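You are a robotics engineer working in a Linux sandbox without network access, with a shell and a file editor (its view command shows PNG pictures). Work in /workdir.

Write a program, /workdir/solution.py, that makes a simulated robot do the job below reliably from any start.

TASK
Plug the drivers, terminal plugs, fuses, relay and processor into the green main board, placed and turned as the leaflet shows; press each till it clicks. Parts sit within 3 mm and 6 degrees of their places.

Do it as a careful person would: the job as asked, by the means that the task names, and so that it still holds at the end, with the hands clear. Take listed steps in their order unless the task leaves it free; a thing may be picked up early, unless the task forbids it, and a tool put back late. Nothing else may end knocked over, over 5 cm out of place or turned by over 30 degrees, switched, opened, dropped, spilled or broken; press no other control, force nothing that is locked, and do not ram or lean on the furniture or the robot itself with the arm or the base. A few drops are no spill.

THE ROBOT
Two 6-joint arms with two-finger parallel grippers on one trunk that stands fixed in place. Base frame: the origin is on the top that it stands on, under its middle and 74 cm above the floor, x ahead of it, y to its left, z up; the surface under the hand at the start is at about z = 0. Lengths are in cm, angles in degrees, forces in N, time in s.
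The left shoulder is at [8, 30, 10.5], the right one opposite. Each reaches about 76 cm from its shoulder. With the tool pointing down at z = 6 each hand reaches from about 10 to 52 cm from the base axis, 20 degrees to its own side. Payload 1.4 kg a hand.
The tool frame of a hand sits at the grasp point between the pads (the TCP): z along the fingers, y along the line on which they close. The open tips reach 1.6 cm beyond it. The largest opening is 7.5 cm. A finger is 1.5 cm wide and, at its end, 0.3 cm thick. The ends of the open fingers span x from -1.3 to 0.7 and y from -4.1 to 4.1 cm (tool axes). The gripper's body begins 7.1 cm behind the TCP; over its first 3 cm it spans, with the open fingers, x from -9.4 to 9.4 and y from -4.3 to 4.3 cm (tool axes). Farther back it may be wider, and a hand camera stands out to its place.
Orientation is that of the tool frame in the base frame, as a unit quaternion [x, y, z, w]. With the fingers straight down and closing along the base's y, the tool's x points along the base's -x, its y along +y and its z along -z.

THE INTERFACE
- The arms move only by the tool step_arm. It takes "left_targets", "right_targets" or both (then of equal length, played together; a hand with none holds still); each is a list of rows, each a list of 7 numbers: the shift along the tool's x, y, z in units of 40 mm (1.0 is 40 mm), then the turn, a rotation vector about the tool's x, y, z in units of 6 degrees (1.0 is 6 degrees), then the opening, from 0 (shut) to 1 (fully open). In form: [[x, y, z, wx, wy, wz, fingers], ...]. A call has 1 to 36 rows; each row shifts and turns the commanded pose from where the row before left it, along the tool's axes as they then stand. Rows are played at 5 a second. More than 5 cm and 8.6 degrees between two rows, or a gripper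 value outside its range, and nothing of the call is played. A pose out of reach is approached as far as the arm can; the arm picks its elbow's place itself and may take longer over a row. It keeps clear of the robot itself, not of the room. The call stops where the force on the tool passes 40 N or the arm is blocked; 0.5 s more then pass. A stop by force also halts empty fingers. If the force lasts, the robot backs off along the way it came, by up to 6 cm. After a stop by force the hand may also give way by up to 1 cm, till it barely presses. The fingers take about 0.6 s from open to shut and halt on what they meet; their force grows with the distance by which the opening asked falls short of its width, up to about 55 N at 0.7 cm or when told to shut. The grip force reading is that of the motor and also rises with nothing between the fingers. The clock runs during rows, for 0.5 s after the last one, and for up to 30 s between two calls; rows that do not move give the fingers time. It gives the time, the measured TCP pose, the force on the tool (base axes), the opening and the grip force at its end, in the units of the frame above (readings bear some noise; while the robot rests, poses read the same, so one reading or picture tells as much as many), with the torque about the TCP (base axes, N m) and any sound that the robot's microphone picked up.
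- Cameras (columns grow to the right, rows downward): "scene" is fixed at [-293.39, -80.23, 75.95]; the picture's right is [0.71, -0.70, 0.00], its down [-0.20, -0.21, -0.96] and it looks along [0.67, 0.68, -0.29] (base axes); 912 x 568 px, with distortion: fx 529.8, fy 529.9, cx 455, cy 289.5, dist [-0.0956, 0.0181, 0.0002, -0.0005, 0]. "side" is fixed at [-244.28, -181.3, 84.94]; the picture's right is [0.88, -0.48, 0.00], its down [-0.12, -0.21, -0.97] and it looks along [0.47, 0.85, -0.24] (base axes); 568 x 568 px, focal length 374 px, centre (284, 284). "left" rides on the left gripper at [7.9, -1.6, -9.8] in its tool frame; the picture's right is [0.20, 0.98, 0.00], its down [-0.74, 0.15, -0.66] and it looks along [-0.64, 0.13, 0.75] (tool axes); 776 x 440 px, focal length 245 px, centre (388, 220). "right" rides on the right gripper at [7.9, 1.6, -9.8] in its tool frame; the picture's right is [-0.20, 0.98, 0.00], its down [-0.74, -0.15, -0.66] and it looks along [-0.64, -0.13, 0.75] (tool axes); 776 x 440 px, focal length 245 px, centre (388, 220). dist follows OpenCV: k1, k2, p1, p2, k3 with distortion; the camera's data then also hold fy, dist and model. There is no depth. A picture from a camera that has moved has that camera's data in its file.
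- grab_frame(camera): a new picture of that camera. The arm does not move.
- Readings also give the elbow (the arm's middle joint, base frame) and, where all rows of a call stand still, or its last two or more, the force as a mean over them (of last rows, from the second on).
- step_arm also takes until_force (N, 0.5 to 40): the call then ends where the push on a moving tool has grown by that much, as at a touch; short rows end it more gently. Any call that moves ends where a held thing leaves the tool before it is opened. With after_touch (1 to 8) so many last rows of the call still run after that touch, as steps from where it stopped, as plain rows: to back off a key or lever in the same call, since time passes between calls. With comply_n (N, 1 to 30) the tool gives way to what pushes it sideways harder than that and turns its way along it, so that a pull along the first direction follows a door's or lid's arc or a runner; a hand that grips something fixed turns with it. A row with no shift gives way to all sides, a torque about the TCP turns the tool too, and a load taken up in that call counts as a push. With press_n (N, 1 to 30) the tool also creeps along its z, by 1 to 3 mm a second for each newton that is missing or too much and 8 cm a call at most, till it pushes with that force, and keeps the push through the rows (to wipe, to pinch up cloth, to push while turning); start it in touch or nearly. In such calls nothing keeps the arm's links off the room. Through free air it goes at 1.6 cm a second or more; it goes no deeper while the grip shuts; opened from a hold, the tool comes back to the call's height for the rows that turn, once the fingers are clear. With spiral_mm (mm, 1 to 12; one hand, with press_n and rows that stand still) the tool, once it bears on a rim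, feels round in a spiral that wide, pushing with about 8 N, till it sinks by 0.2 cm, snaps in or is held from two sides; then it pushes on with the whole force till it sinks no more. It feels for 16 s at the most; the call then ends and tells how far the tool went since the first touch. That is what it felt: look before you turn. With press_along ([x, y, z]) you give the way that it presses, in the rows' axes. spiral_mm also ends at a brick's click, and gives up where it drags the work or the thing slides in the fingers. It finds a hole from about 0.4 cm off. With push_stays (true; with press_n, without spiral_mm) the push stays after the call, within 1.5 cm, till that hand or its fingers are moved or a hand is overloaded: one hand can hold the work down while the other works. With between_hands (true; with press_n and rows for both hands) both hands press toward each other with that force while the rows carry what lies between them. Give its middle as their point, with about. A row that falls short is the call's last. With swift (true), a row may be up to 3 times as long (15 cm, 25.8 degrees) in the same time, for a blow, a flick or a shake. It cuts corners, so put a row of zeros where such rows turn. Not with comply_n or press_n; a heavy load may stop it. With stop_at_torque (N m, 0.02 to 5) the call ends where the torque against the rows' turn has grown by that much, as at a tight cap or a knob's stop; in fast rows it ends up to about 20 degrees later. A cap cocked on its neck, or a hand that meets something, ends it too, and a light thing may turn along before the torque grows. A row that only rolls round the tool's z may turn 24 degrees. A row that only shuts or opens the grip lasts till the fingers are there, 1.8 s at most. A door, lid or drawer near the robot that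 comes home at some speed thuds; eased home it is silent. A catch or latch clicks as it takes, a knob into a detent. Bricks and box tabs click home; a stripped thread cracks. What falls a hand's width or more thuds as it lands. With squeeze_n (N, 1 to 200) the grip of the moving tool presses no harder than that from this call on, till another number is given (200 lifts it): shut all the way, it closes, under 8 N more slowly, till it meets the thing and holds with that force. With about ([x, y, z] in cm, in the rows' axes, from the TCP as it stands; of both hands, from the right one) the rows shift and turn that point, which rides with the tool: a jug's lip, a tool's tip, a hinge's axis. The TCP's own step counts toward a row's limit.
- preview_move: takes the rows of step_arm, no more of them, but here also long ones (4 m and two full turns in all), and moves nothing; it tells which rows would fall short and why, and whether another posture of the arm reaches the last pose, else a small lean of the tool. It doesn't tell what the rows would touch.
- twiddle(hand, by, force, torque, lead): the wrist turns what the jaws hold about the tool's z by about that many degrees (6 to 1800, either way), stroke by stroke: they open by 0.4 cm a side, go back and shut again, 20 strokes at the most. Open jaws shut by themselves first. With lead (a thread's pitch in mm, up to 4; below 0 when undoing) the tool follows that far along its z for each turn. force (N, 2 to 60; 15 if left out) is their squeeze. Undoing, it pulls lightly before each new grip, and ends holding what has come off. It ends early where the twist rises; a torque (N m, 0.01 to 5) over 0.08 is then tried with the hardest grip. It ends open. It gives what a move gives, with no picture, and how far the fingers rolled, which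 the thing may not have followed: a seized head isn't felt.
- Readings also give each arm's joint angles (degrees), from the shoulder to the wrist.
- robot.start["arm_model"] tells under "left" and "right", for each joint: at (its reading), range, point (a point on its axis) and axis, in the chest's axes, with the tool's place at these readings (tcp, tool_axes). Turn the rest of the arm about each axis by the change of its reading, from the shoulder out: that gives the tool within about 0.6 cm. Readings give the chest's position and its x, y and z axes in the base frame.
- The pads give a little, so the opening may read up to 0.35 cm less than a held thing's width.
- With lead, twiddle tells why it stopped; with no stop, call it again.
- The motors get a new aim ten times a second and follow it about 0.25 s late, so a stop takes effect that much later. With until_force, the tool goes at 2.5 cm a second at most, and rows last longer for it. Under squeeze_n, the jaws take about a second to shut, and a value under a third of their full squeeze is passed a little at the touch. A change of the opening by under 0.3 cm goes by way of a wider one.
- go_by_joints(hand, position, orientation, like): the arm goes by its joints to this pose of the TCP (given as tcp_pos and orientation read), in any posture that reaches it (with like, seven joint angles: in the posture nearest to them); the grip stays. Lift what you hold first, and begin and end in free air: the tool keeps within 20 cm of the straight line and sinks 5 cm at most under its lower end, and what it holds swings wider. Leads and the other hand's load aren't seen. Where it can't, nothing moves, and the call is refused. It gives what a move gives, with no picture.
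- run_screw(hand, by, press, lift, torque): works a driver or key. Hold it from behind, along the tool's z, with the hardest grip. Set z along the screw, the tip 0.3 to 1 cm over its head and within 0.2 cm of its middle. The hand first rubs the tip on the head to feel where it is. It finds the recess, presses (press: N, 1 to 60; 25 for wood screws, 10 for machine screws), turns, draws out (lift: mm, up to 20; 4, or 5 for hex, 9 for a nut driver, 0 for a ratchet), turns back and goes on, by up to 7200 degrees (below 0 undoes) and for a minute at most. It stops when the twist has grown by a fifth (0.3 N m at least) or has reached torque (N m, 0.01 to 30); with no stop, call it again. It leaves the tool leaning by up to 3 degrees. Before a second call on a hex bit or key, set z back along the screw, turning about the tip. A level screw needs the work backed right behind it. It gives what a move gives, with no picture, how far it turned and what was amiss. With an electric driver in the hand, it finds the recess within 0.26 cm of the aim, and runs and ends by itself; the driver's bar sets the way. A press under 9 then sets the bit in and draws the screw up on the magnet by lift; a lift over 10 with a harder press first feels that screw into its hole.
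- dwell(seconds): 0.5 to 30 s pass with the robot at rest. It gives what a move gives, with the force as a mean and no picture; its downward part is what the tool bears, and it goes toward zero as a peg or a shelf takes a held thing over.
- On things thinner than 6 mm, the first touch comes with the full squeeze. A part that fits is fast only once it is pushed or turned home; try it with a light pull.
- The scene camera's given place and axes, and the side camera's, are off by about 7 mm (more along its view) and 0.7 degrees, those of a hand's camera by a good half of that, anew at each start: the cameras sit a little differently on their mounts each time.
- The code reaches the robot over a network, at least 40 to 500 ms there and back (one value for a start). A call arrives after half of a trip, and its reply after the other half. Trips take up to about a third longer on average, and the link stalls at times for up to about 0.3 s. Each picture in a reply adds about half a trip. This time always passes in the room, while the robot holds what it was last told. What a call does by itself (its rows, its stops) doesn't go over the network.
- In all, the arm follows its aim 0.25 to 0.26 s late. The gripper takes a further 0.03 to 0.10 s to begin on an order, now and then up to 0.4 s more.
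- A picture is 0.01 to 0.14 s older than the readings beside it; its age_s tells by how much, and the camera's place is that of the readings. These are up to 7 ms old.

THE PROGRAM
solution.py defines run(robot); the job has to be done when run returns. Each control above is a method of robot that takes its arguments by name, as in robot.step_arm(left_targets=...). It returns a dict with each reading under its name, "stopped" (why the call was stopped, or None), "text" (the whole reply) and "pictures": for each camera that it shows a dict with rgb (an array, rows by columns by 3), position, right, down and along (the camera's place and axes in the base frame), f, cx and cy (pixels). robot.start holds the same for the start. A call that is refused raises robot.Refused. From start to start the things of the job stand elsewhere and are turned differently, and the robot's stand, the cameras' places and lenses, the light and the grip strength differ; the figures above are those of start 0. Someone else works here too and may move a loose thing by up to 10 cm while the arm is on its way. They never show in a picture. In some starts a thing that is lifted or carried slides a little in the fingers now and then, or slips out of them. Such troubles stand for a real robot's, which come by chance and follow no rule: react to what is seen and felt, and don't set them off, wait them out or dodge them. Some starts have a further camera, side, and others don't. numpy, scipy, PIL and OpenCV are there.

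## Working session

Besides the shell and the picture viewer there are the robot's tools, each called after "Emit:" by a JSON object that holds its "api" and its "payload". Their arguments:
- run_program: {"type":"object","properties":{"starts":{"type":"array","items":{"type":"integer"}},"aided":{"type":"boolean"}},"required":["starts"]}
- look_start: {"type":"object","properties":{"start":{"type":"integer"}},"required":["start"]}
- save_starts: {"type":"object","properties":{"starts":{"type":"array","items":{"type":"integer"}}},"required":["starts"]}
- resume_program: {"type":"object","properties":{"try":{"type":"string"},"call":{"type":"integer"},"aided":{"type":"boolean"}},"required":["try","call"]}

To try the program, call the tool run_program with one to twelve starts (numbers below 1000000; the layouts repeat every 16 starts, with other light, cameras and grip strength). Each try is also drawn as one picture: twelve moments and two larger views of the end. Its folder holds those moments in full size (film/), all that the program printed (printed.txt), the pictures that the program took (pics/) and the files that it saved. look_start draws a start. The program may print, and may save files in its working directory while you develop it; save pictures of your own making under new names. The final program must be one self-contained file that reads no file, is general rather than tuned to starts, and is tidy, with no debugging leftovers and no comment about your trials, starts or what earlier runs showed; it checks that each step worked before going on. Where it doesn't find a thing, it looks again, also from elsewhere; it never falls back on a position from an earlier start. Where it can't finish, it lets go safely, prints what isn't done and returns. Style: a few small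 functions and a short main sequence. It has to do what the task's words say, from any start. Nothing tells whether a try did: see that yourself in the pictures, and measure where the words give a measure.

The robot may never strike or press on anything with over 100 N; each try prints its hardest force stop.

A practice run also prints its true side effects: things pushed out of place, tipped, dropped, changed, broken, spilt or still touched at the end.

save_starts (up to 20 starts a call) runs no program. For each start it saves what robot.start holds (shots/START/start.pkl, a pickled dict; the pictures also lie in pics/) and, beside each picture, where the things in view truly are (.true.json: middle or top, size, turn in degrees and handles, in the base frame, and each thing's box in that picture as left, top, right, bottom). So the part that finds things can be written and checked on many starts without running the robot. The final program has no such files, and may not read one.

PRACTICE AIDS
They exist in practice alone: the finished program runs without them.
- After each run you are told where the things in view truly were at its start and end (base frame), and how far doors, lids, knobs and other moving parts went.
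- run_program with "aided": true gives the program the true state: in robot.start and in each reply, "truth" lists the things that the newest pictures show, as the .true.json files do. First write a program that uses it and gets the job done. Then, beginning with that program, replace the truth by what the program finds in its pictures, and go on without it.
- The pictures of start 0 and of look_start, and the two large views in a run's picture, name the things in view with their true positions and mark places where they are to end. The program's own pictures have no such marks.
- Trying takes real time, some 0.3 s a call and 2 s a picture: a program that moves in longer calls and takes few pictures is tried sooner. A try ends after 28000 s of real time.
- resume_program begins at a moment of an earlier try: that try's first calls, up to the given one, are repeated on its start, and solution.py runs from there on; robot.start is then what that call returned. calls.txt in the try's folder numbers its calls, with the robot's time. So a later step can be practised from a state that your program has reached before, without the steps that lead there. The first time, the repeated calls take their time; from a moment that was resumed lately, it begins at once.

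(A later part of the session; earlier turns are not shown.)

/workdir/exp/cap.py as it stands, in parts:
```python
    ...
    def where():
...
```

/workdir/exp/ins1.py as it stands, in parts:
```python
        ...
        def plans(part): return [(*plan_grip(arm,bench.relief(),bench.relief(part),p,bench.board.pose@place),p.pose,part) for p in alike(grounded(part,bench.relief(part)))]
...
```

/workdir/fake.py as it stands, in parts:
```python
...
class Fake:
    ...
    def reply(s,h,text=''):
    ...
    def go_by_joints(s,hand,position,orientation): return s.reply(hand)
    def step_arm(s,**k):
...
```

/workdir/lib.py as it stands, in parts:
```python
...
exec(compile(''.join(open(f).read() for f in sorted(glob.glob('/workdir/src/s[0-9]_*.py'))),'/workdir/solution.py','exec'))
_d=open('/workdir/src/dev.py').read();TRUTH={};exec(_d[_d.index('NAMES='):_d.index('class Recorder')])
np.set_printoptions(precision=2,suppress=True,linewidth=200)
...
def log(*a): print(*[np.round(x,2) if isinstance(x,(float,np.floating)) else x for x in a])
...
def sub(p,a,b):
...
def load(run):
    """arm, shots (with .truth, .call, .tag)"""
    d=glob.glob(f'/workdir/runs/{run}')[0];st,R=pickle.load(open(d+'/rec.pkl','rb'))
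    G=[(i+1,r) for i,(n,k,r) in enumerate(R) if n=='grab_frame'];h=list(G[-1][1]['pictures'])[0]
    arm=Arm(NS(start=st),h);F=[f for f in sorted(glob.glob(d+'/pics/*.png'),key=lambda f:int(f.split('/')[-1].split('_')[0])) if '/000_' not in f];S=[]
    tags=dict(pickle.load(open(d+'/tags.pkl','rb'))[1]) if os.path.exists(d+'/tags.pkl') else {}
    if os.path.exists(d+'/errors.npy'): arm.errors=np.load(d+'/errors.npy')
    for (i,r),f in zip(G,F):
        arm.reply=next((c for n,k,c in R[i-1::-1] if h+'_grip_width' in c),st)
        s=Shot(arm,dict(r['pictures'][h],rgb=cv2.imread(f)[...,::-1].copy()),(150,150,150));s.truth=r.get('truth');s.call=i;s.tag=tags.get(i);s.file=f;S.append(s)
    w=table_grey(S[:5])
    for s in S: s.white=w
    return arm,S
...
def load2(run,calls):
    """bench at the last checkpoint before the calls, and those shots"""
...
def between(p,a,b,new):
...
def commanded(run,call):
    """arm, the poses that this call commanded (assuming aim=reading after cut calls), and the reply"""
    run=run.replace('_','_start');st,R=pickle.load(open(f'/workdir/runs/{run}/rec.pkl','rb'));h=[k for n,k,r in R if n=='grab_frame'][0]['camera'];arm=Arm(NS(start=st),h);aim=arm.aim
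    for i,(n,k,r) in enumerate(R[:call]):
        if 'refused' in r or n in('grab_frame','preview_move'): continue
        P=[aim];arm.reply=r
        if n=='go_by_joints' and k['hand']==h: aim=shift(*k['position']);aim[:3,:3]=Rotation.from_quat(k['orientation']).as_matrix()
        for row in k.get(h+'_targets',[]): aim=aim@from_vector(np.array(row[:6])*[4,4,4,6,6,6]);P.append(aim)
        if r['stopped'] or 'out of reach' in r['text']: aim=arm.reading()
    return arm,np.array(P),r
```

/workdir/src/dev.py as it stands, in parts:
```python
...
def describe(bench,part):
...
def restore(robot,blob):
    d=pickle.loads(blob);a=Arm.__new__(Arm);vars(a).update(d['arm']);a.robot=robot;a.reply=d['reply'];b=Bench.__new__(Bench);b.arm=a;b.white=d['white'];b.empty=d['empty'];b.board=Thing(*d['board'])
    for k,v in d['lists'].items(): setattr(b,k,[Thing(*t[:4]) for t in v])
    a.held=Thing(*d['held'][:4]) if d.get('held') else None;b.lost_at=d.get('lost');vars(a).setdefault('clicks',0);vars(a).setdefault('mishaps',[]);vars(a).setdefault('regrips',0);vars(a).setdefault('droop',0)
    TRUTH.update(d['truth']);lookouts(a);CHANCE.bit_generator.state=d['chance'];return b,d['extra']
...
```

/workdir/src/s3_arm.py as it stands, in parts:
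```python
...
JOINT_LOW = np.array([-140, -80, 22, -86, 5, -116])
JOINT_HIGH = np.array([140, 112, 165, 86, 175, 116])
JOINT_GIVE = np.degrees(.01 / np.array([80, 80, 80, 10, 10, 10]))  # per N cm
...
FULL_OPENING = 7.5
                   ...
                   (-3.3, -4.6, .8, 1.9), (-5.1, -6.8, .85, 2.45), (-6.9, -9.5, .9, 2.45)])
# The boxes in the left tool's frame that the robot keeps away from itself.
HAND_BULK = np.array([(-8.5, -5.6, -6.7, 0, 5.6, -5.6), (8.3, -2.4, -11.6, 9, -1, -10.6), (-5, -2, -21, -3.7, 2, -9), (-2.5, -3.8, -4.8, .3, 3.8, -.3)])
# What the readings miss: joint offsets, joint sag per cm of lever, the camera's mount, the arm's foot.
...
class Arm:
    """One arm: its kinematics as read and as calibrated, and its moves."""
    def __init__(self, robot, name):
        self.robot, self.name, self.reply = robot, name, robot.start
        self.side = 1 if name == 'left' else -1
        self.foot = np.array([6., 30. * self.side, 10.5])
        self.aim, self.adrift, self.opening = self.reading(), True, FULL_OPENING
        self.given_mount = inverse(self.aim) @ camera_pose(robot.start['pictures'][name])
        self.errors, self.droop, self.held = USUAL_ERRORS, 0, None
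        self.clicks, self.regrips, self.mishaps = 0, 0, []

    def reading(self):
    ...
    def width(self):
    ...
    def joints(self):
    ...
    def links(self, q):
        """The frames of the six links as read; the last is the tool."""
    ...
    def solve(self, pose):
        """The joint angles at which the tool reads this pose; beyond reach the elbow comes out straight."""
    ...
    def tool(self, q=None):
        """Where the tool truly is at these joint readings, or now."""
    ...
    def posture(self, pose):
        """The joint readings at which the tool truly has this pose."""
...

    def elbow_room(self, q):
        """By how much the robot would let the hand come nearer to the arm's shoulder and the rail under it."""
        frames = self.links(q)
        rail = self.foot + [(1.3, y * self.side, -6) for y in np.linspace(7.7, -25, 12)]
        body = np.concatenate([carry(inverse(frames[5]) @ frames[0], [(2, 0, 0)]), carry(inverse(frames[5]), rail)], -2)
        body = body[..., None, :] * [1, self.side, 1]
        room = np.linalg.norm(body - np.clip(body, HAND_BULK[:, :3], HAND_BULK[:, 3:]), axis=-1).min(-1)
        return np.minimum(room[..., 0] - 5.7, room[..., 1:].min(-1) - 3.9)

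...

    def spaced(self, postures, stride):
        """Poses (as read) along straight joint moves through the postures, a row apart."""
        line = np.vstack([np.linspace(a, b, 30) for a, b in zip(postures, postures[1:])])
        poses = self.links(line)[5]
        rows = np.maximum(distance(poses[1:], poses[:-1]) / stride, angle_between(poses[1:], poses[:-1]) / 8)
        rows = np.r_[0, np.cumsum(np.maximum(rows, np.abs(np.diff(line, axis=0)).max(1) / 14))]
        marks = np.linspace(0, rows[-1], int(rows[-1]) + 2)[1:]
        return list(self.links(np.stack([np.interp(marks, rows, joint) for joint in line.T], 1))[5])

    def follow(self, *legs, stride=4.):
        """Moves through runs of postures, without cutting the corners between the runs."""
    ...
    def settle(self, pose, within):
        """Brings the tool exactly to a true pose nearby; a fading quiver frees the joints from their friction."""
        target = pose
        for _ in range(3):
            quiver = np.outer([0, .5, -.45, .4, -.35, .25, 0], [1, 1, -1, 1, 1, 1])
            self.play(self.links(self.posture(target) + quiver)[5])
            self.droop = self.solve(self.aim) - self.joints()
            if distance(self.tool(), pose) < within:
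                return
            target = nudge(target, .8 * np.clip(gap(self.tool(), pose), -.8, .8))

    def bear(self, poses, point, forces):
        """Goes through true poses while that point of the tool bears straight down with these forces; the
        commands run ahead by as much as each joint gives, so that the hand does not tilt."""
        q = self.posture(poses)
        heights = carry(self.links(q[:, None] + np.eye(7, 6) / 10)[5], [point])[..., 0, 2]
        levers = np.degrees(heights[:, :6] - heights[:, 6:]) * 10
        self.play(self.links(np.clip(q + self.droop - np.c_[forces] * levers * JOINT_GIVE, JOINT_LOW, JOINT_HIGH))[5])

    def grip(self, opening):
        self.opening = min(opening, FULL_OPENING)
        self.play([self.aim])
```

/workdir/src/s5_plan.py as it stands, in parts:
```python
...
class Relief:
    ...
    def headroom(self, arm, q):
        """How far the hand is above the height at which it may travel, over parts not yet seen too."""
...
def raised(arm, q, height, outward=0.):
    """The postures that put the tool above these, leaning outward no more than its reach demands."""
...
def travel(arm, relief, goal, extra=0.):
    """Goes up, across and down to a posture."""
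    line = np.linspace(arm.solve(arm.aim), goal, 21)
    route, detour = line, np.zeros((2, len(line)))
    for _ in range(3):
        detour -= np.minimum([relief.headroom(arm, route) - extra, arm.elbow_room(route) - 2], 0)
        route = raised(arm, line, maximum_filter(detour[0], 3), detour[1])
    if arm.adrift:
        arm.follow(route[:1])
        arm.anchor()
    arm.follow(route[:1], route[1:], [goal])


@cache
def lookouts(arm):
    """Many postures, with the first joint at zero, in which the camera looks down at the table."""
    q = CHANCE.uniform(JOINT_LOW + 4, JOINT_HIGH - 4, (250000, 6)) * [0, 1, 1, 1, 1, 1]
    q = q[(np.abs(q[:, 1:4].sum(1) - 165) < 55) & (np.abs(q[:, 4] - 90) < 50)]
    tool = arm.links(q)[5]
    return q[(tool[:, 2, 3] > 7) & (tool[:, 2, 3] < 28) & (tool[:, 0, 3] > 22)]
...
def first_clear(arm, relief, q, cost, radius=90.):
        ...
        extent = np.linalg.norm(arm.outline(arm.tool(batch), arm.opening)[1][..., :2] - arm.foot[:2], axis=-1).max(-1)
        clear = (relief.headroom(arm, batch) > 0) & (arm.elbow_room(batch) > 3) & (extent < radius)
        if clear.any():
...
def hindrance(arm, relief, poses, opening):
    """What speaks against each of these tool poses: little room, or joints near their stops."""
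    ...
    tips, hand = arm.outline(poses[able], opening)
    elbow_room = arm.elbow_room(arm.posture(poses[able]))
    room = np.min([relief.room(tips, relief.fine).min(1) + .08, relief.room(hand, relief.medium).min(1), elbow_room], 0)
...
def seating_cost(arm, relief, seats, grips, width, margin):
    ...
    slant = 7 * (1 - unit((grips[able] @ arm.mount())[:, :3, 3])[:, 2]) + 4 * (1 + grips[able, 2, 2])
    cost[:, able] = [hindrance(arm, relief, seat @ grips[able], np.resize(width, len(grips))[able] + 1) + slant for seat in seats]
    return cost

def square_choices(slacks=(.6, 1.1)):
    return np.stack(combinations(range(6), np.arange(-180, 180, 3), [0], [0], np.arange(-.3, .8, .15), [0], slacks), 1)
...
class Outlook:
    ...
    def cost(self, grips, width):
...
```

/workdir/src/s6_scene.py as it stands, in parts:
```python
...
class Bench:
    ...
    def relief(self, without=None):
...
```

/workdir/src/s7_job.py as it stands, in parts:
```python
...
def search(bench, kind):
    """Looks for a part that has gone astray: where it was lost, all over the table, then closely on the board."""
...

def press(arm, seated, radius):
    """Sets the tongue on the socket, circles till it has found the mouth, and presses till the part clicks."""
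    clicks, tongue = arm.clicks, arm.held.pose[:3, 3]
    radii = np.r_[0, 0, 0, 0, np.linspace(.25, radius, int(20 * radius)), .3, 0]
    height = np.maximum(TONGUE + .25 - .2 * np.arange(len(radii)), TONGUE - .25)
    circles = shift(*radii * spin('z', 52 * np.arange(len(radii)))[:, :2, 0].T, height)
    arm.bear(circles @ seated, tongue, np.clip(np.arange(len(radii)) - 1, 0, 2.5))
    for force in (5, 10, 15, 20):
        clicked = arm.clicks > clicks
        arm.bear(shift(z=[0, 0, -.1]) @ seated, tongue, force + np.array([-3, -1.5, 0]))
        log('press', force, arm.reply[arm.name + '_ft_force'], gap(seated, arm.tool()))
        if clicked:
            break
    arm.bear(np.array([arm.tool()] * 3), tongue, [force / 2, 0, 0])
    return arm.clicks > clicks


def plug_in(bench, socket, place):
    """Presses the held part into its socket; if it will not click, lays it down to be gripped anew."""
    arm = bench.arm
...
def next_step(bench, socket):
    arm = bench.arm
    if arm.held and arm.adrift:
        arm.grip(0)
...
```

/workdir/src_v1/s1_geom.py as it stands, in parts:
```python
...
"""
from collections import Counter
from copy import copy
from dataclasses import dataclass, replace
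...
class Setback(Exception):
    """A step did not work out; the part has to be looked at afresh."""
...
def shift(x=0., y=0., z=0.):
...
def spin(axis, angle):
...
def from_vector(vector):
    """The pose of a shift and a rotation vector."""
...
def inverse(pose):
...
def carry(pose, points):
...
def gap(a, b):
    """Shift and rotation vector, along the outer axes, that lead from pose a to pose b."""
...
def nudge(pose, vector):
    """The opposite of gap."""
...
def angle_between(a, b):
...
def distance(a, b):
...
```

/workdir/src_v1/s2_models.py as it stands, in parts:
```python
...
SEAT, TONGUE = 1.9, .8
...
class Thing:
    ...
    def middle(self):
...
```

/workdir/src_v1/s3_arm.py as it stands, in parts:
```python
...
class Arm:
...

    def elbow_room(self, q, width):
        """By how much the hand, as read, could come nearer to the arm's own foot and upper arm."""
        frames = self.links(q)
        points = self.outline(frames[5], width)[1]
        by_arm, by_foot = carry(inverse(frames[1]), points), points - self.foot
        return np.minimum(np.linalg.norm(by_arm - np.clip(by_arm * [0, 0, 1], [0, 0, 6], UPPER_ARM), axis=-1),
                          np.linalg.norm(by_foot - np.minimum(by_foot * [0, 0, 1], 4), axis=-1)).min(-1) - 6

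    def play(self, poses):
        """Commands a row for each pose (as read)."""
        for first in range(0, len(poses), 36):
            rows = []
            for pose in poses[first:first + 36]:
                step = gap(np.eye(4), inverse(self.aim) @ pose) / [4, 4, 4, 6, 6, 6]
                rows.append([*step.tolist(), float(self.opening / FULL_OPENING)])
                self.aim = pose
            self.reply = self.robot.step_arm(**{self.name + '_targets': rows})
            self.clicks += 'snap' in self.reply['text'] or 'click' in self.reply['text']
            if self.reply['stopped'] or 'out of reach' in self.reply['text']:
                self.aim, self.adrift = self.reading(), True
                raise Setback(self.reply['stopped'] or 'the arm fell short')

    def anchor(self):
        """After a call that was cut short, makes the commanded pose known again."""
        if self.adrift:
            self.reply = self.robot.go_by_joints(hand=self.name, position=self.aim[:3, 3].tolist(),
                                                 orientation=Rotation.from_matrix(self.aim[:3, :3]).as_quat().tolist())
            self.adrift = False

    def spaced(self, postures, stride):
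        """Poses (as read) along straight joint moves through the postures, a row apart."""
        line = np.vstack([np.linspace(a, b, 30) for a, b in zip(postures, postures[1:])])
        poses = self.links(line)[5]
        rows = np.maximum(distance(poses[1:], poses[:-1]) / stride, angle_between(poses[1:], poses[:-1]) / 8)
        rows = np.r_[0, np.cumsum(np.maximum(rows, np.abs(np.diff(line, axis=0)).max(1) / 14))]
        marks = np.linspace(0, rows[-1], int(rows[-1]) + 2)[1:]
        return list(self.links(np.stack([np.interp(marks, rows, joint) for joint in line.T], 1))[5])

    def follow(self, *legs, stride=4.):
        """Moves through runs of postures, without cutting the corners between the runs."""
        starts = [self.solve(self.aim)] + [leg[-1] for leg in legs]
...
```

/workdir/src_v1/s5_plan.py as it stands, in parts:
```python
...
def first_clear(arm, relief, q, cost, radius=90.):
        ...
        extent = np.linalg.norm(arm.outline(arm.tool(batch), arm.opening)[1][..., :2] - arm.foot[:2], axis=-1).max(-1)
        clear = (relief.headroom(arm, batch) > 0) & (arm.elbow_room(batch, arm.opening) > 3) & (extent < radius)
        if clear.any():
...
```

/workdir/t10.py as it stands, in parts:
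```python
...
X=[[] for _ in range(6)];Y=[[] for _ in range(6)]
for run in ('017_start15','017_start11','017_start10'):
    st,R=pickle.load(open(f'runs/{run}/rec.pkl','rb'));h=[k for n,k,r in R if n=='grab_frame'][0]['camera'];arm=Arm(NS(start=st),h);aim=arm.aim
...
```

View /workdir/pics/a.png

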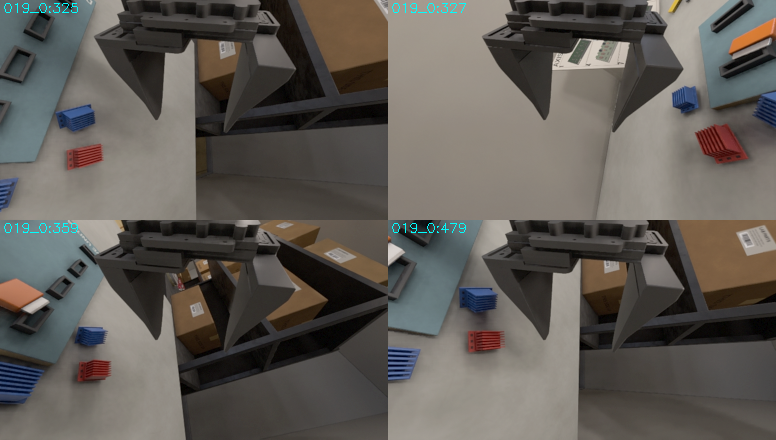

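```bash
cd /workdir && export OMP_NUM_THREADS=1 && cat > t2.py <<'E'
from lib import *
b,_=load2('019_0',[327]);arm=b.arm
st,R=pickle.load(open('runs/019_start0/rec.pkl','rb'))
for c in (329,330,337,338,345,346,604,605,612,613):
    a,P,r=commanded('019_0',c);arm.reply=r;print(c,len(P)-1,'cmd tip',carry(arm.tool(arm.solve(P[-1])),[(0,0,1.6)])[0],'is',carry(arm.tool(),[(0,0,1.6)])[0],r['left_ft_force'])
b,_=load2('019_0',[333]);print([describe(b,p) for p in b.loose if p.middle[0]>65])
print(b.arm.errors)
E
python3 t2.py; ./lg.py 019_0 505 602 -stock -upset | cut -c1-170 | head -60
```

```text
329 4 cmd tip [76.92 39.36  2.16] is [77.19 38.97  4.91] [13.8, 2.0, 0.3]
330 8 cmd tip [76.92 35.35  2.16] is [77.05 35.07  3.73] [1.0, 1.5, -0.8]
337 4 cmd tip [77.   39.35  2.16] is [77.27 38.99  5.18] [1.3, 0.4, 0.7]
338 8 cmd tip [77.   35.35  2.16] is [77.17 35.09  4.24] [16.1, 1.6, 0.2]
345 4 cmd tip [76.97 39.35  2.16] is [77.19 38.97  5.23] [-9.2, -2.1, 0.2]
346 8 cmd tip [73.1  40.39  2.15] is [73.17 39.85  3.88] [11.1, 2.4, -0.6]
604 4 cmd tip [75.62 33.35  2.48] is [75.78 32.73  5.2 ] [14.9, -1.0, 0.0]
605 8 cmd tip [72.79 30.52  2.47] is [72.75 30.28  4.08] [8.7, 1.7, -1.4]
612 4 cmd tip [75.48 33.31  2.48] is [75.67 32.68  5.57] [1.9, -0.1, 2.7]
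613 8 cmd tip [72.65 30.48  2.47] is [72.75 30.09  4.09] [6.4, -0.7, -0.5]
['blue driver at [74.43 32.55  0.98] r 68 up [ 0.   -0.03  1.  ] yaw 136 sh 0.91 cv 0.64 | d [ 0.09  0.06 -0.22] tilt 2/0 dyaw -2', 'orange fuse at [67.31 35.59  1.6 ] r 62 up [ 0.05  0.97 -0.26] yaw -55 sh 0.92 cv 1.26 | d [ 0.28 -0.06 -0.2 ] tilt 105/105 dyaw -1', 'red driver at [76.91 37.35  1.23] r 71 up [-0. -0.  1.] yaw 151 sh 0.00 cv 0.69 | d [ 0.19 -2.05  0.03] tilt 0/0 dyaw -0', 'blue driver at [71.98 41.22  1.43] r 67 up [-0.66 -0.    0.75] yaw -8 sh 0.45 cv 0.42 | d [ 0.08 -0.05  0.33] tilt 41/37 dyaw 1']
[-0.    0.07  0.88 -3.06  1.16 -0.34  0.    0.01 -0.    0.03  0.05  0.01 -0.32  0.09 -0.    0.46 -0.12 -0.03  0.    0.    0.15  0.01 -1.07  0.  ]
505 press 10 [.8, -.8, 9.5] [.16 .15 .02 .22 -.91 -.16]
506 SAYS heard: snap
press 15 [-1.7, -1.4, 14] [.22 .21 -.27 .31 -.49 -.04]
507 press 20 [-2.1, .5, 19] [.24 .24 -.3 .42 -.45 .06]
512 check [(.3, .02)] [-.01 -.01 .08 .04 .14 -.04] d [.01 .02 -.08] tilt 0/0 dyaw 1
CP 512 t=1492 ('blue driver', 6.6, .4)
grip 51 18 [4 152 13 -8.06 .04 -.93 1.09] tilt 52 [5 67 39 25 102 -48]
grip 27 3.42 [0 -90 0 0 -.3 0 1.1] tilt 47 [-13 69 30 38 75 -13]
516 grip 27 3.3 [2 -90 0 0 -.3 0 1.1] tilt 47 [-13 69 30 38 74 -14]
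518 last look [.6 .24 -.13 -.12 -1.78 -.69] blue driver at [72 41 1.01] r 68 up [.65 0 .76] yaw 172 sh .65 cv .51 | d [.63 .26 -.09] tilt 41/37 dyaw 1
522 at grip [-.15 .08 .74 -.16 -1.19 .28]
SETBACK something is in the way of the fingers
CP 522 t=1530 ('blue driver', 6.6, .4)
grip 51 18 [4 152 18 -8.96 -.27 .02 1.01] tilt 47 [3 69 33 33 97 -48]
grip 39 14 [2 -90 0 0 -.3 0 1.1] tilt 47 [-13 69 30 38 74 -14]
526 grip 39 15 [0 -90 0 0 -.3 0 1.1] tilt 47 [-13 69 29 38 73 -15]
528 last look [.56 .28 -.06 -.25 -1.6 .19] blue driver at [72 41 1.07] r 67 up [-.65 0 .76] yaw -8 sh .71 cv .57 | d [.52 .31 -.03] tilt 41/37 dyaw 0
532 at grip [-.21 .01 .4 -.3 -.33 .14]
535 hold [-.15 -.04 -.11] moved .19 share .1 width 3.45 tilt 35/31 dyaw 0
hold anew [-.73 -.02 .08] [-.04 -4.46 -.03] .57
SETBACK the part has turned in the fingers
CP 535 t=1569 ('blue driver', 6.6, .4)
seat [300 300] True [22 85 25 156 113 177]
rest 10 up [-1 0 0] [31 41] [-39 8 119 57 84 81]
537 hold [.01 0 -.01] moved .01 share .52 width 3.45 tilt 91/91 dyaw 9
542 laid blue driver at [31 42 1.18] r 28 up [-1 0 0] yaw -177 sh .00 cv .00 | d [-.09 .02 -.02] tilt 90/96 dyaw 60
CP 542 t=1585 ('blue driver', 6.6, .4)
grip 54 17 [4 154 15 -7.06 -.04 -.65 1.02] tilt 50 [5 69 34 30 102 -48]
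grip 10 1.7 [0 -54 0 0 -.15 0 1.1] tilt 36 [-55 24 114 62 57 61]
546 grip 11 2.02 [2 -57 0 0 -.3 0 1.1] tilt 36 [-56 22 117 59 56 65]
548 last look [-.13 -.01 .02 .18 .17 -1.3] blue driver at [31 42 1.18] r 28 up [1 0 -.06] yaw 122 sh .54 cv .32 | d [.07 -.06 -.02] tilt 93/96 dyaw -1
552 at grip [-.06 .02 -.02 -.03 -.86 .36]
555 hold [-.02 0 -.03] moved .03 share .36 width 2.47 tilt 94/96 dyaw 18
CP 555 t=1610 ('blue driver', 6.6, .4)
seat [8.98 325] True [-15 -13 147 13 42 -45]
557 hold [-.05 0 .04] moved .02 share .88 width 2.47 tilt 2/2 dyaw -1
sight [.01 .18 4.1 -1.87 1.11 .95] .64 d [.02 -.07 .02] tilt 2/2 dyaw -0
560 hold [-.02 -.01 .02] moved .01 share .8 width 2.47 tilt 1/2 dyaw -0
sight [-.15 .05 1.46 -.91 1.11 -.12] .65 d [.04 -.09 -.01] tilt 1/2 dyaw -0
562 press 5 [-1.8, 1.3, 8.7] [.03 -.06 .27 -.45 .34 -.08]
563 SAYS heard: snap
press 10 [-.5, .7, 9.3] [.01 -.09 -.12 .01 .64 -.21]
564 press 15 [1.1, 1.4, 15] [-.12 -.03 -.23 .21 .72 -0]
569 check [(.59, .22)] [0 0 .04 -.04 .88 -.54] d [.01 .05 -.08] tilt 0/1 dyaw 0
CP 569 t=1637 ('blue driver', 11, .4)
grip 51 18 [4 151 16 -7.8 -.35 -.08 1.03] tilt 50 [3 64 44 24 98 -49]
573 grip 28 10 [0 -51 -13 4.04 -.3 .17 1.1] tilt 52 [-7 69 32 33 63 -35]
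575 last look [.17 .18 .05 -.04 -.07 .11] blue driver at [74 32 1.27] r 69 up [0 0 1] yaw -42 sh .94 cv .60 | d [.26 .21 .07] tilt 0/0 dyaw 0
579 at grip [-.05 -.12 .44 0 -.94 .01]
582 SETBACK the fingers hold nothing
CP 582 t=1676 ('blue driver', 11, .4)
588 grip 46 21 [3 -42 -.87 20 .56 -.98 1.19] tilt 56 [-8 73 29 25 76 24]
592 grip 45 20 [3 -40 1.53 19 .45 -.99 1.03] tilt 57 [-9 72 32 23 73 25]
594 last look [-.04 .01 .03 .35 -.43 -3] blue driver at [75 33 1.13] r 70 up [-.67 -.01 .74] yaw 115 sh .40 cv .45 | d [.18 .04 .03] tilt 42/37 dyaw -4
598 at grip [.08 -.16 .75 .07 -1.02 -.19]
SETBACK something is in the way of the fingers
CP 598 t=1737 ('blue driver', 11, .4)
grip 145 30 [3 -45 -3.7 17 .63 -1.11 1.1] tilt 55 [-7 70 34 23 81 28]
602 grip 149 35 [3 -40 -1.31 24 .36 -.7 1.35] tilt 55 [-8 73 28 28 76 20]
drag 18 on top 1 [-4 68 34 38 98 100] [-.71 -.71 0]
```

```bash
cd /workdir && export OMP_NUM_THREADS=1
cat > t2.py <<'E'
from lib import *
import matplotlib;matplotlib.use('Agg');import matplotlib.pyplot as plt
fig,ax=plt.subplots(3,6,figsize=(16,8))
for row,d in enumerate(['019_start0','017_start10','019_start4']):
    st,R=pickle.load(open(f'runs/{d}/rec.pkl','rb'));h=[k for n,k,r in R if n=='grab_frame'][0]['camera'];arm=Arm(NS(start=st),h);aim=arm.aim;X=[]
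    for i,(n,k,r) in enumerate(R):
        if 'refused' in r or n in('grab_frame','preview_move'): continue
        P=[aim];arm.reply=r
        if n=='go_by_joints' and k['hand']==h: aim=shift(*k['position']);aim[:3,:3]=Rotation.from_quat(k['orientation']).as_matrix()
        for w in k.get(h+'_targets',[]): aim=aim@from_vector(np.array(w[:6])*[4,4,4,6,6,6]);P.append(aim)
        if r['stopped'] or 'out of reach' in r['text']: aim=arm.reading()
        elif len(P)>4:
            q=arm.solve(np.array(P));X.append(np.r_[np.linalg.norm((aim[:3,3]-arm.foot)[:2]),len(P)==8 and abs(q[-1]-q[1]).max()<.01,q[-1]-arm.joints(),q[-1]-q[-4]])
    X=np.array(X)
    for j in range(6):
        ax[row,j].scatter(X[:,0],X[:,2+j],s=6,c=np.where(X[:,1]>0,'k',np.where(X[:,8+j]>0,'r','b')));ax[row,j].set_ylim(-3,3);ax[row,j].grid()
plt.tight_layout();plt.savefig('pics/a.png',dpi=75)
E
python3 t2.py 2>&1 | tail -3
```

```text
    import matplotlib;matplotlib.use('Agg');import matplotlib.pyplot as plt
    ^^^^^^^^^^^^^^^^^
ModuleNotFoundError: No module named 'matplotlib'
```

View /workdir/pics/a.png

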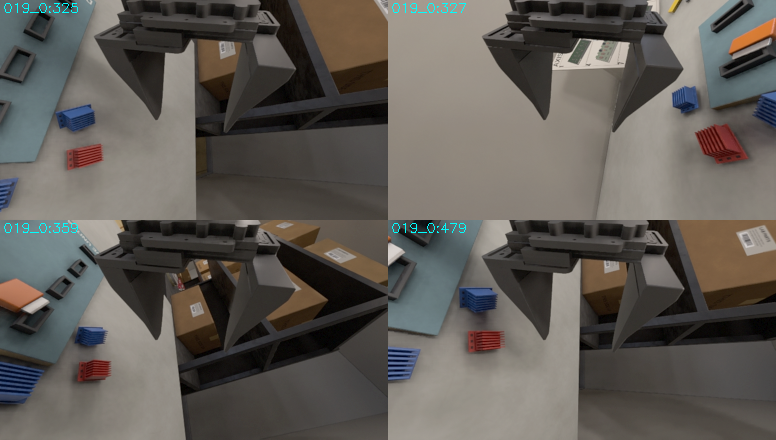

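```bash
cd /workdir && export OMP_NUM_THREADS=1 && python3 - <<'E'
s=open('t2.py').read()
s=s.replace("import matplotlib;matplotlib.use('Agg');import matplotlib.pyplot as plt\nfig,ax=plt.subplots(3,6,figsize=(16,8))\n","")
s=s[:s.index("    for j in range(6):")]+'''    print(d)
    for lo,hi in((10,30),(30,45),(45,55),(55,63),(63,80)):
        Y=X[(X[:,0]>lo)&(X[:,0]<hi)];o=f'{lo}-{hi} n{len(Y):3d} '
        for j in range(6):
            f=lambda m:f'{np.median(Y[m,2+j]):5.2f}' if m.any() else '  -  '
            o+=' | '+' '.join([f((Y[:,1]==0)&(Y[:,8+j]>1.5)),f((Y[:,1]==0)&(Y[:,8+j]<-1.5)),f(Y[:,1]>0)])
        print(o)
'''
open('t2.py','w').write(s)
E
python3 t2.py; cat > t3.py <<'E'
from lib import *
for c in (517,519,520,521,522,527,529,530,531,532,534,328,329,330,331):
    a,P,r=commanded('019_0',c);q=a.solve(P);print(c,len(P)-1,'moved',q[-1]-q[0],'lag',q[-1]-a.joints())
E
python3 t3.py
```

```text
019_start0
10-30 n 67  | -0.47 -0.27 -0.42 |  0.44  0.23  0.27 |  0.18 -0.11 -0.10 |  0.11 -0.24 -0.01 |  0.08 -0.27 -0.01 | -0.09 -0.42 -0.21
30-45 n109  | -0.06 -0.25 -0.46 |  0.36 -0.03  0.19 |  0.35 -0.32 -0.12 |  0.34 -0.19  0.09 |  0.12 -0.13 -0.13 |  0.15 -0.30 -0.17
45-55 n 10  |  0.10 -0.92 -0.55 |  2.32  1.74  2.97 | -0.67 -2.88 -2.40 |  1.63  0.71  1.69 | -0.58 -0.82 -0.34 |  0.52 -0.71 -0.51
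55-63 n 10  | -0.62 -0.59 -0.40 |  0.38  1.99 -0.59 | -0.06 -0.01  1.53 |  0.10 -0.48 -0.69 | -0.16 -0.10 -0.10 |  0.14 -0.28 -0.06
63-80 n208  | -0.37 -0.55 -0.52 |  3.77  2.17  4.98 | -1.87 -2.86 -7.17 |  2.16  1.30  4.21 | -0.21 -0.37 -0.13 |  0.22 -0.19 -0.11
017_start10
10-30 n 18  |  0.43 -0.23  0.06 |  0.10  0.04  0.32 |  0.13 -0.14 -0.34 |  0.17 -0.29 -0.22 |  0.15 -0.28 -0.12 |  0.22 -0.17  0.20
30-45 n 99  |  0.03 -0.07 -0.08 |  0.57  0.30  0.38 |  0.33 -0.33 -0.14 | -0.22 -0.82 -0.47 |  0.01 -0.27 -0.12 |  0.28  0.01 -0.01
45-55 n  9  | -0.02 -0.15 -0.05 |  0.72 -0.36  0.53 | -0.65 -0.85 -0.51 |  0.49  0.10 -0.00 |  0.15 -0.50 -0.28 |  0.44 -0.21 -0.05
55-63 n  1  |   -   -0.16   -   |   -   -0.17   -   | -2.37   -     -   |   -     -     -   |   -   -0.45   -   | -0.05   -     -  
63-80 n132  |  0.07 -0.13   -   |  0.53  0.05   -   | -0.38 -0.69   -   |  0.33  0.53   -   |  0.23 -0.25   -   |  0.10 -0.42   -  
019_start4
10-30 n 99  |  0.24 -0.15  0.04 |  0.03 -0.38 -0.04 |  0.27 -0.13 -0.03 |  0.12 -0.23 -0.01 |  0.27 -0.24  0.05 |  0.25 -0.35 -0.00
30-45 n205  |  0.25 -0.09  0.06 |  0.25 -0.29  0.01 |  0.22  0.01  0.14 |  0.24 -0.15 -0.14 |  0.28 -0.29  0.01 |  0.25 -0.14 -0.04
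45-55 n 36  |  0.21 -0.14 -0.01 |  0.34 -0.37  0.22 |  0.12 -0.21 -0.23 |  0.13 -0.09  0.16 |  0.23 -0.21 -0.03 |  0.18 -0.22 -0.13
55-63 n 17  |  0.14 -0.12 -0.12 |  0.42 -0.17 -0.05 | -0.32  0.10 -0.24 | -0.05 -0.04 -0.11 |  0.08 -0.26 -0.01 |  0.02 -0.44 -0.02
63-80 n  3  |   -   -0.06   -   |  0.20   -     -   |   -    0.27   -   |   -   -0.19   -   |  0.14   -     -   |  0.09 -0.07   -  
517 18 moved [  -6.57    7.27  -28.6    44.3   -50.03 -109.15] lag [-0.66  4.19 -4.69  2.94 -0.23 -0.34]
519 4 moved [-0.12  1.89  3.8  -5.68 -0.08 -0.09] lag [-0.62  3.44 -2.79  1.94 -0.21 -0.19]
520 7 moved [  0.     8.44 -17.39  10.96  -0.     0.01] lag [-0.45  6.61 -9.65  6.02 -0.11 -0.23]
521 7 moved [-0.45 -2.56  6.3  -3.01 -0.41  0.  ] lag [-0.45  5.78 -7.92  4.95 -0.02 -0.12]
522 7 moved [-0.06  3.67 -6.29  3.27  0.11  0.03] lag [ -0.33   8.07 -13.04   7.55  -0.07  -0.36]
527 14 moved [ -1.     6.16 -12.91  17.19 -22.1  -88.86] lag [-0.51  5.14 -8.18  4.5  -0.12 -0.33]
529 4 moved [-0.17  1.4   4.65 -6.02 -0.12 -0.12] lag [-0.53  4.35 -3.33  2.14 -0.07 -0.23]
530 7 moved [  0.     8.45 -17.39  10.96  -0.     0.01] lag [ -0.5    8.2  -12.83   7.4   -0.14  -0.21]
531 7 moved [-0.47  0.57  0.    0.16 -0.4   0.  ] lag [ -0.55   7.16 -11.05   6.48  -0.08  -0.1 ]
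532 7 moved [-0.1   0.57  0.    0.07  0.09  0.02] lag [-0.45  5.44 -7.97  4.22 -0.06 -0.25]
534 5 moved [  0.41 -13.21  14.64  -7.12  -0.07   0.25] lag [-0.39  2.66 -2.73  1.91 -0.14 -0.2 ]
328 28 moved [  3.17  -0.06  -3.23  20.85  45.72 193.79] lag [-0.33  3.68 -3.85  2.64 -0.04 -0.2 ]
329 4 moved [-0.01  3.07  0.42 -1.48 -0.   -0.  ] lag [-0.4   3.03 -1.68  1.11 -0.19 -0.1 ]
330 8 moved [ 3.96 -2.49  4.86 -1.83  2.9   2.76] lag [-0.25  2.2  -2.06  1.58 -0.03  0.07]
331 4 moved [  0.25  -0.68 -10.05   9.     0.04  -0.06] lag [-0.29  2.36 -1.93  1.22 -0.27 -0.05]
```

```bash
cd /workdir && export OMP_NUM_THREADS=1 && cat > drift.py <<'E'
from lib import *
d=sys.argv[1].replace('_','_start');a0,a1,step=map(int,sys.argv[2:5])
st,R=pickle.load(open(f'runs/{d}/rec.pkl','rb'));h=[k for n,k,r in R if n=='grab_frame'][0]['camera'];arm=Arm(NS(start=st),h);aim=arm.aim;X=[];lee=[]
for i,(n,k,r) in enumerate(R[:a1]):
    if 'refused' in r or n in('grab_frame','preview_move'): continue
    P=[aim];arm.reply=r
    if n=='go_by_joints' and k['hand']==h: aim=shift(*k['position']);aim[:3,:3]=Rotation.from_quat(k['orientation']).as_matrix()
    for w in k.get(h+'_targets',[]): aim=aim@from_vector(np.array(w[:6])*[4,4,4,6,6,6]);P.append(aim)
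    if r['stopped'] or 'out of reach' in r['text']: aim=arm.reading()
    if i+1>=a0:
        q=arm.solve(np.array(P));X.append(gap(arm.reading(),aim));lee.append([np.minimum(q-JOINT_LOW,JOINT_HIGH-q).min(),q[:,2].min()])
        if len(X)==step: print(i+1,np.median(X,0),np.min(lee,0),arm.joints()[2].round(1));X=[];lee=[]
E
python3 drift.py 019_0 1 520 20; python3 drift.py 019_0 322 334 1
```

```text
36 [ 0.01 -0.02  0.01 -0.1   0.    0.07] [ 4.27 36.38] 96.7
69 [-0.    0.02 -0.22  0.01  0.1   0.08] [ 2.54 57.15] 64.6
96 [-0.03  0.18 -0.23 -0.07  0.2   0.11] [ 1.54 55.82] 96.6
123 [ 0.01  0.19 -0.35 -0.05  0.06  0.13] [ 3.35 78.5 ] 85.4
150 [-0.01  0.23 -0.17  0.13 -0.06  0.14] [ 2.64 79.87] 92.7
176 [ 0.05  0.32 -0.22 -0.04  0.07  0.16] [ 1.07 23.07] 87.0
204 [-0.06  0.21 -0.12  0.11  0.16  0.14] [-0.46 48.67] 82.6
231 [-0.02  0.21 -0.16  0.16  0.09  0.23] [ 0.02 81.24] 135.1
259 [-0.06  0.27 -0.2   0.07  0.    0.21] [-3.22 94.91] 97.1
285 [ 0.02  0.36 -1.02 -0.26  1.99  0.06] [-0.   75.47] 80.5
312 [-0.11  0.35 -1.43 -0.33  2.2   0.04] [ 0.44 24.96] 78.5
338 [-0.03  0.38 -1.89 -0.23  2.09  0.13] [ 0.52 22.52] 37.2
364 [ 0.06  0.39 -2.4  -0.33  1.88  0.06] [ 0.58 22.58] 46.7
392 [ 0.    0.38 -1.87 -0.4   1.86  0.17] [ 0.53 22.53] 26.6
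418 [-0.07  0.42 -2.11 -0.28  2.03  0.19] [ 0.68 22.68] 40.1
444 [ 0.01  0.45 -2.19 -0.16  1.9   0.09] [ 1.04 23.04] 31.6
472 [ 0.03  0.39 -2.33 -0.28  2.04  0.13] [ 0.71 23.3 ] 33.8
499 [ 0.05  0.32 -1.26 -0.42  2.06  0.29] [ 0.15 24.61] 75.7
322 [-0.03  0.25 -0.84 -0.04  1.79 -0.01] [11.57 71.2 ] 89.7
324 [ 0.31  0.51 -2.73 -0.52  2.32 -0.07] [17.01 39.01] 42.1
326 [ 0.26  0.24 -2.74 -0.22  2.   -0.4 ] [ 7.48 29.48] 37.3
328 [-0.06  0.38 -2.28 -0.24  2.48  0.17] [ 5.89 27.89] 35.5
329 [-0.26  0.39 -2.67 -0.43  2.43  0.19] [ 4.72 26.72] 33.7
330 [-0.13  0.28 -1.52 -0.2   1.69  0.27] [10.03 32.03] 39.0
331 [-0.03  0.27 -1.71 -0.27  1.64  0.06] [ 4.84 26.84] 28.8
332 [ 0.4   0.21 -1.59  0.17  1.32 -0.44] [ 0.52 22.52] 37.4
334 [ 0.19  0.33 -1.75 -0.44  1.44  0.11] [ 8.88 30.88] 44.1
```

```bash
cd /workdir && export OMP_NUM_THREADS=1 && python3 - <<'E'
from lib import *
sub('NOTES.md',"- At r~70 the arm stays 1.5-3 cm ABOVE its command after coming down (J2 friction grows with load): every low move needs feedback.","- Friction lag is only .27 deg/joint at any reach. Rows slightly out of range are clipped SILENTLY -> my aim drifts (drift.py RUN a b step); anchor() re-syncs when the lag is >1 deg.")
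st,R=pickle.load(open('runs/019_start0/rec.pkl','rb'));print([k for k in R[2][2] if k.startswith('left')]);print([(R[i-1][2]['t'],R[i][2]['t']) for i in range(len(R)) if R[i][0]=='go_by_joints'])
f='src/s3_arm.py'
between(f,"    def elbow_room(","    def spaced(",'''    def elbow_room(self, q, width):
        """By how much the robot would let the hand come nearer to the arm's shoulder and the rail under it."""
        frames = self.links(q)
        rail = self.foot + [(1.3, y, -6) for y in np.linspace(-7.7, 7.7, 7)]
        body = np.concatenate([carry(inverse(frames[5]) @ frames[0], [(2, 0, 0)]), carry(inverse(frames[5]), rail)], -2)
        sizes = HAND_BULK[:, 3:6] + np.multiply.outer(width, HAND_BULK[None, :, 6:] * [0, 1, 0])
        outside = np.maximum(np.abs(body[..., None, :] * [1, self.side, 1] - HAND_BULK[:, :3]) - sizes, 0)
        return (np.linalg.norm(outside, axis=-1).min(-1) - np.r_[5.7, [3.9] * len(rail)]).min(-1)

    def play(self, poses):
        """Commands these poses (as read), each in one row if a row can go that far."""
        steps = []
        for start, end in zip([self.aim, *poses], poses):
            count = int(max(distance(start, end) / 4.7, angle_between(start, end) / 8.3)) + 1
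            steps += [nudge(start, gap(start, end) * (i + 1) / count) for i in range(count)]
        for first in range(0, len(steps), 36):
            aims = [self.aim, *steps[first:first + 36]]
            rows = [np.r_[gap(np.eye(4), inverse(start) @ end) / [4, 4, 4, 6, 6, 6], self.opening / FULL_OPENING].tolist()
                    for start, end in zip(aims, aims[1:])]
            self.reply, self.aim = self.robot.step_arm(**{self.name + '_targets': rows}), aims[-1]
            self.clicks += 'snap' in self.reply['text'] or 'click' in self.reply['text']
            short = re.search(r'out of reach.*?row (\\d+)', self.reply['text'])
            if self.reply['stopped'] or short:
                self.aim = self.reading() if self.reply['stopped'] else aims[int(short[1]) - 1]
                self.balks += 1
                self.fail(self.reply['stopped'] or 'the arm fell short')

    def fail(self, reason):
        """Gives a step up, and shuns the present pose in the next plans."""
        self.mishaps.append(self.tool())
        raise Setback(reason)

    def lag(self):
        return self.solve(self.aim) - self.joints()

    def anchor(self):
        """In free air, makes the commanded pose known again if the robot has not played all rows as given."""
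        if self.balks or np.abs(self.lag()).max() > .9:
            with suppress(self.robot.Refused):
                self.reply = self.robot.go_by_joints(
                    hand=self.name, position=self.aim[:3, 3].tolist(), like=list(self.reply[self.name + '_joint angles']),
                    orientation=Rotation.from_matrix(self.aim[:3, :3]).as_quat().tolist())
                self.balks = 0

''')
sub(f,"HAND_BULK = np.array([(-8.5, -5.6, -6.7, 0, 5.6, -5.6), (8.3, -2.4, -11.6, 9, -1, -10.6), (-5, -2, -21, -3.7, 2, -9), (-2.5, -3.8, -4.8, .3, 3.8, -.3)])",
"""HAND_BULK = np.array([(-4.2, 0, -6.1, 4.3, 4.2, .6, .19), (8.6, -1.7, -11.1, .4, .7, .5, 0),
                      (-4.3, 0, -15, .6, 2, 6, 0), (-1.1, 0, -2.6, 1.4, 0, 2.2, .5)])""")
sub(f,"# The boxes in the left tool's frame that the robot keeps away from itself.","# Boxes in the left tool's frame that the robot keeps off itself: middle, half size, growth with the opening.")
sub(f,"self.aim, self.adrift, self.opening = self.reading(), True, FULL_OPENING","self.aim, self.balks, self.opening = self.reading(), 1, FULL_OPENING")
sub(f,"            self.play(self.links(self.posture(target) + quiver)[5])\n            self.droop = self.solve(self.aim) - self.joints()","            self.play(self.links(np.clip(self.posture(target) + quiver, JOINT_LOW, JOINT_HIGH))[5])\n            self.droop = self.lag()")
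between(f,"    def bear(","    def grip(",'''    def braced(self, poses, spot, forces):
        """The postures to command so that the tool, at these true poses, bears straight down on a spot with these
        forces: they run ahead by as much as each joint gives, so that the hand does not tilt."""
        q = self.posture(poses)
        heights = carry(self.tool(q[:, None] + np.eye(7, 6) / 10) @ inverse(poses)[:, None], [spot])[..., 0, 2]
        return q - np.c_[forces] * np.degrees(heights[:, :6] - heights[:, 6:]) * 10 * JOINT_GIVE

    def bear(self, poses, spot, forces):
        self.play(self.links(np.clip(self.braced(poses, spot, forces) + self.droop, JOINT_LOW, JOINT_HIGH))[5])

''')
sub('src/s1_geom.py',"from collections import Counter\n","import re\nfrom collections import Counter\nfrom contextlib import suppress\n")
f='src/s5_plan.py'
between(f,"    route, detour = line, np.zeros","@cache\ndef lookouts",'''    route, detour = line, np.outer([0, 2. * arm.balks], np.linspace(1, 0, len(line)))
    for _ in range(3):
        detour -= np.minimum([relief.headroom(arm, route) - extra, arm.elbow_room(route, max(arm.opening, arm.width())) - 2], 0)
        route = raised(arm, line, maximum_filter(detour[0], 3), detour[1])
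    if arm.balks:
        arm.follow(route[:1])
        arm.anchor()
    arm.follow(route[:1], route[1:], [goal])
    arm.anchor()


''')
sub(f,"arm.elbow_room(batch)","arm.elbow_room(batch, arm.opening)")
sub(f,"    elbow_room = arm.elbow_room(arm.posture(poses[able]))","    elbow_room = arm.elbow_room(arm.posture(shift(z=[[0], [3.5]]) @ poses[able]), opening).min(0)")
between(f,"    cost[:, able] = [hindrance(arm, relief, seat","def square_choices",'''    width = np.resize(width, len(grips))[able]
    for row, seat in zip(cost, seats):
        pressing = arm.braced(seat @ grips[able], seat[:3, 3], 14)
        cramped = 8 * np.maximum(1 - arm.elbow_room(pressing, width), 0) + np.abs(pressing - np.clip(pressing, JOINT_LOW, JOINT_HIGH)).sum(1) / 2
        row[able] = hindrance(arm, relief, seat @ grips[able], width + 1) + slant + np.minimum(cramped, 25)
    return cost


''')
f='src/s7_job.py'
between(f,"def press(","def plug_in(",'''def press(arm, seated, radius):
    """Sets the tongue on the socket, circles till it has found the mouth, and presses till the part clicks."""
    clicks, tongue = arm.clicks, (seated @ arm.held.pose)[:3, 3]
    radii = np.r_[0, 0, 0, 0, np.linspace(.25, radius, int(20 * radius)), .3, 0]
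    height = np.maximum(TONGUE + .25 - .2 * np.arange(len(radii)), TONGUE - .25)
    circles = shift(*radii * spin('z', 52 * np.arange(len(radii)))[:, :2, 0].T, height)
    with suppress(Setback):
        arm.bear(circles @ seated, tongue, np.clip(np.arange(len(radii)) - 1, 0, 2.5))
        for force in (5, 10, 15, 20):
            clicked = arm.clicks > clicks
            arm.bear(shift(z=[0, 0, -.1]) @ seated, tongue, force + np.array([-3, -1.5, 0]))
            log('press', force, arm.reply[arm.name + '_ft_force'], gap(seated, arm.tool()))
            if clicked:
                break
    arm.play([nudge(arm.aim, gap(arm.aim, arm.reading()) * share) for share in (.5, 1, 1)])
    return arm.clicks > clicks


''')
sub(f,"    if arm.held and arm.adrift:","    if arm.held and arm.balks:")
sub('src/dev.py',"vars(a).setdefault('droop',0)","vars(a).setdefault('droop',0);vars(a).setdefault('balks',1)")
E
grep -n adrift src/*.py fake.py; ./sm.py 019_4 all | tail -8 | cut -c1-400; ./sm.py 019_12 all | tail -9 | cut -c1-400
```

```text
['left_tcp_pos', 'left_orientation', 'left_ft_force', 'left_ft_torque', 'left_grip_width', 'left_finger_force', 'left_joint angles', 'left_elbow']
[(3.7, 4.6)]
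== 019_start4 17 sockets t 1668.7 
  1plu@37 PIc | 2plu@62 (68:no-longer)PIc | 3plu@98 PIc | 4plu@124 PLPIc | 5plu@167 PLPIc | 6plu@210 PLPIc | 7red@254 PIc | 8red@279 PIc | 9red@304 PIc | 10blu@328 PaIc | 11blu@356 PIc | 12blu@382 PIc | 13yel@410 PLPa(442:turned-fingers)i(451:arm-fell)i(463:arm-fell)I(474:arm-fell){pop}LPa(494:turned-fingers)LPLPaLP(556:arm-fell)...LP | 14ora@602 LPLPIc | 15rel@650 PLPLPIc | 16pro@710 PaiIc | 17ye
== 019_start12 16 sockets t 1987.0 TimeoutError: dev limit
  1plu@37 PaIc | 2plu@64 PIc | 3plu@89 PIc | 4plu@117 PIc | 5plu@143 PaLPa(179:turned-fingers)aIc | 6plu@193 PaLPIc | 7red@241 P(260:main-board)Ic | 8red@274 PIc | 9red@300 (305:arm-fell)PaIc | 10blu@333 PIc | 11blu@359 PIc | 12blu@386 PLPIc | 13yel@432 PLPaLPaLP(506:main-board)I(517:stopped-row){pop}(524:main-board)LPaLPLPLPIc | 14ora@608 PLP(646:main-board)..LPLPLPIc | 15rel@728 PaLPIc | 16pro@7
```

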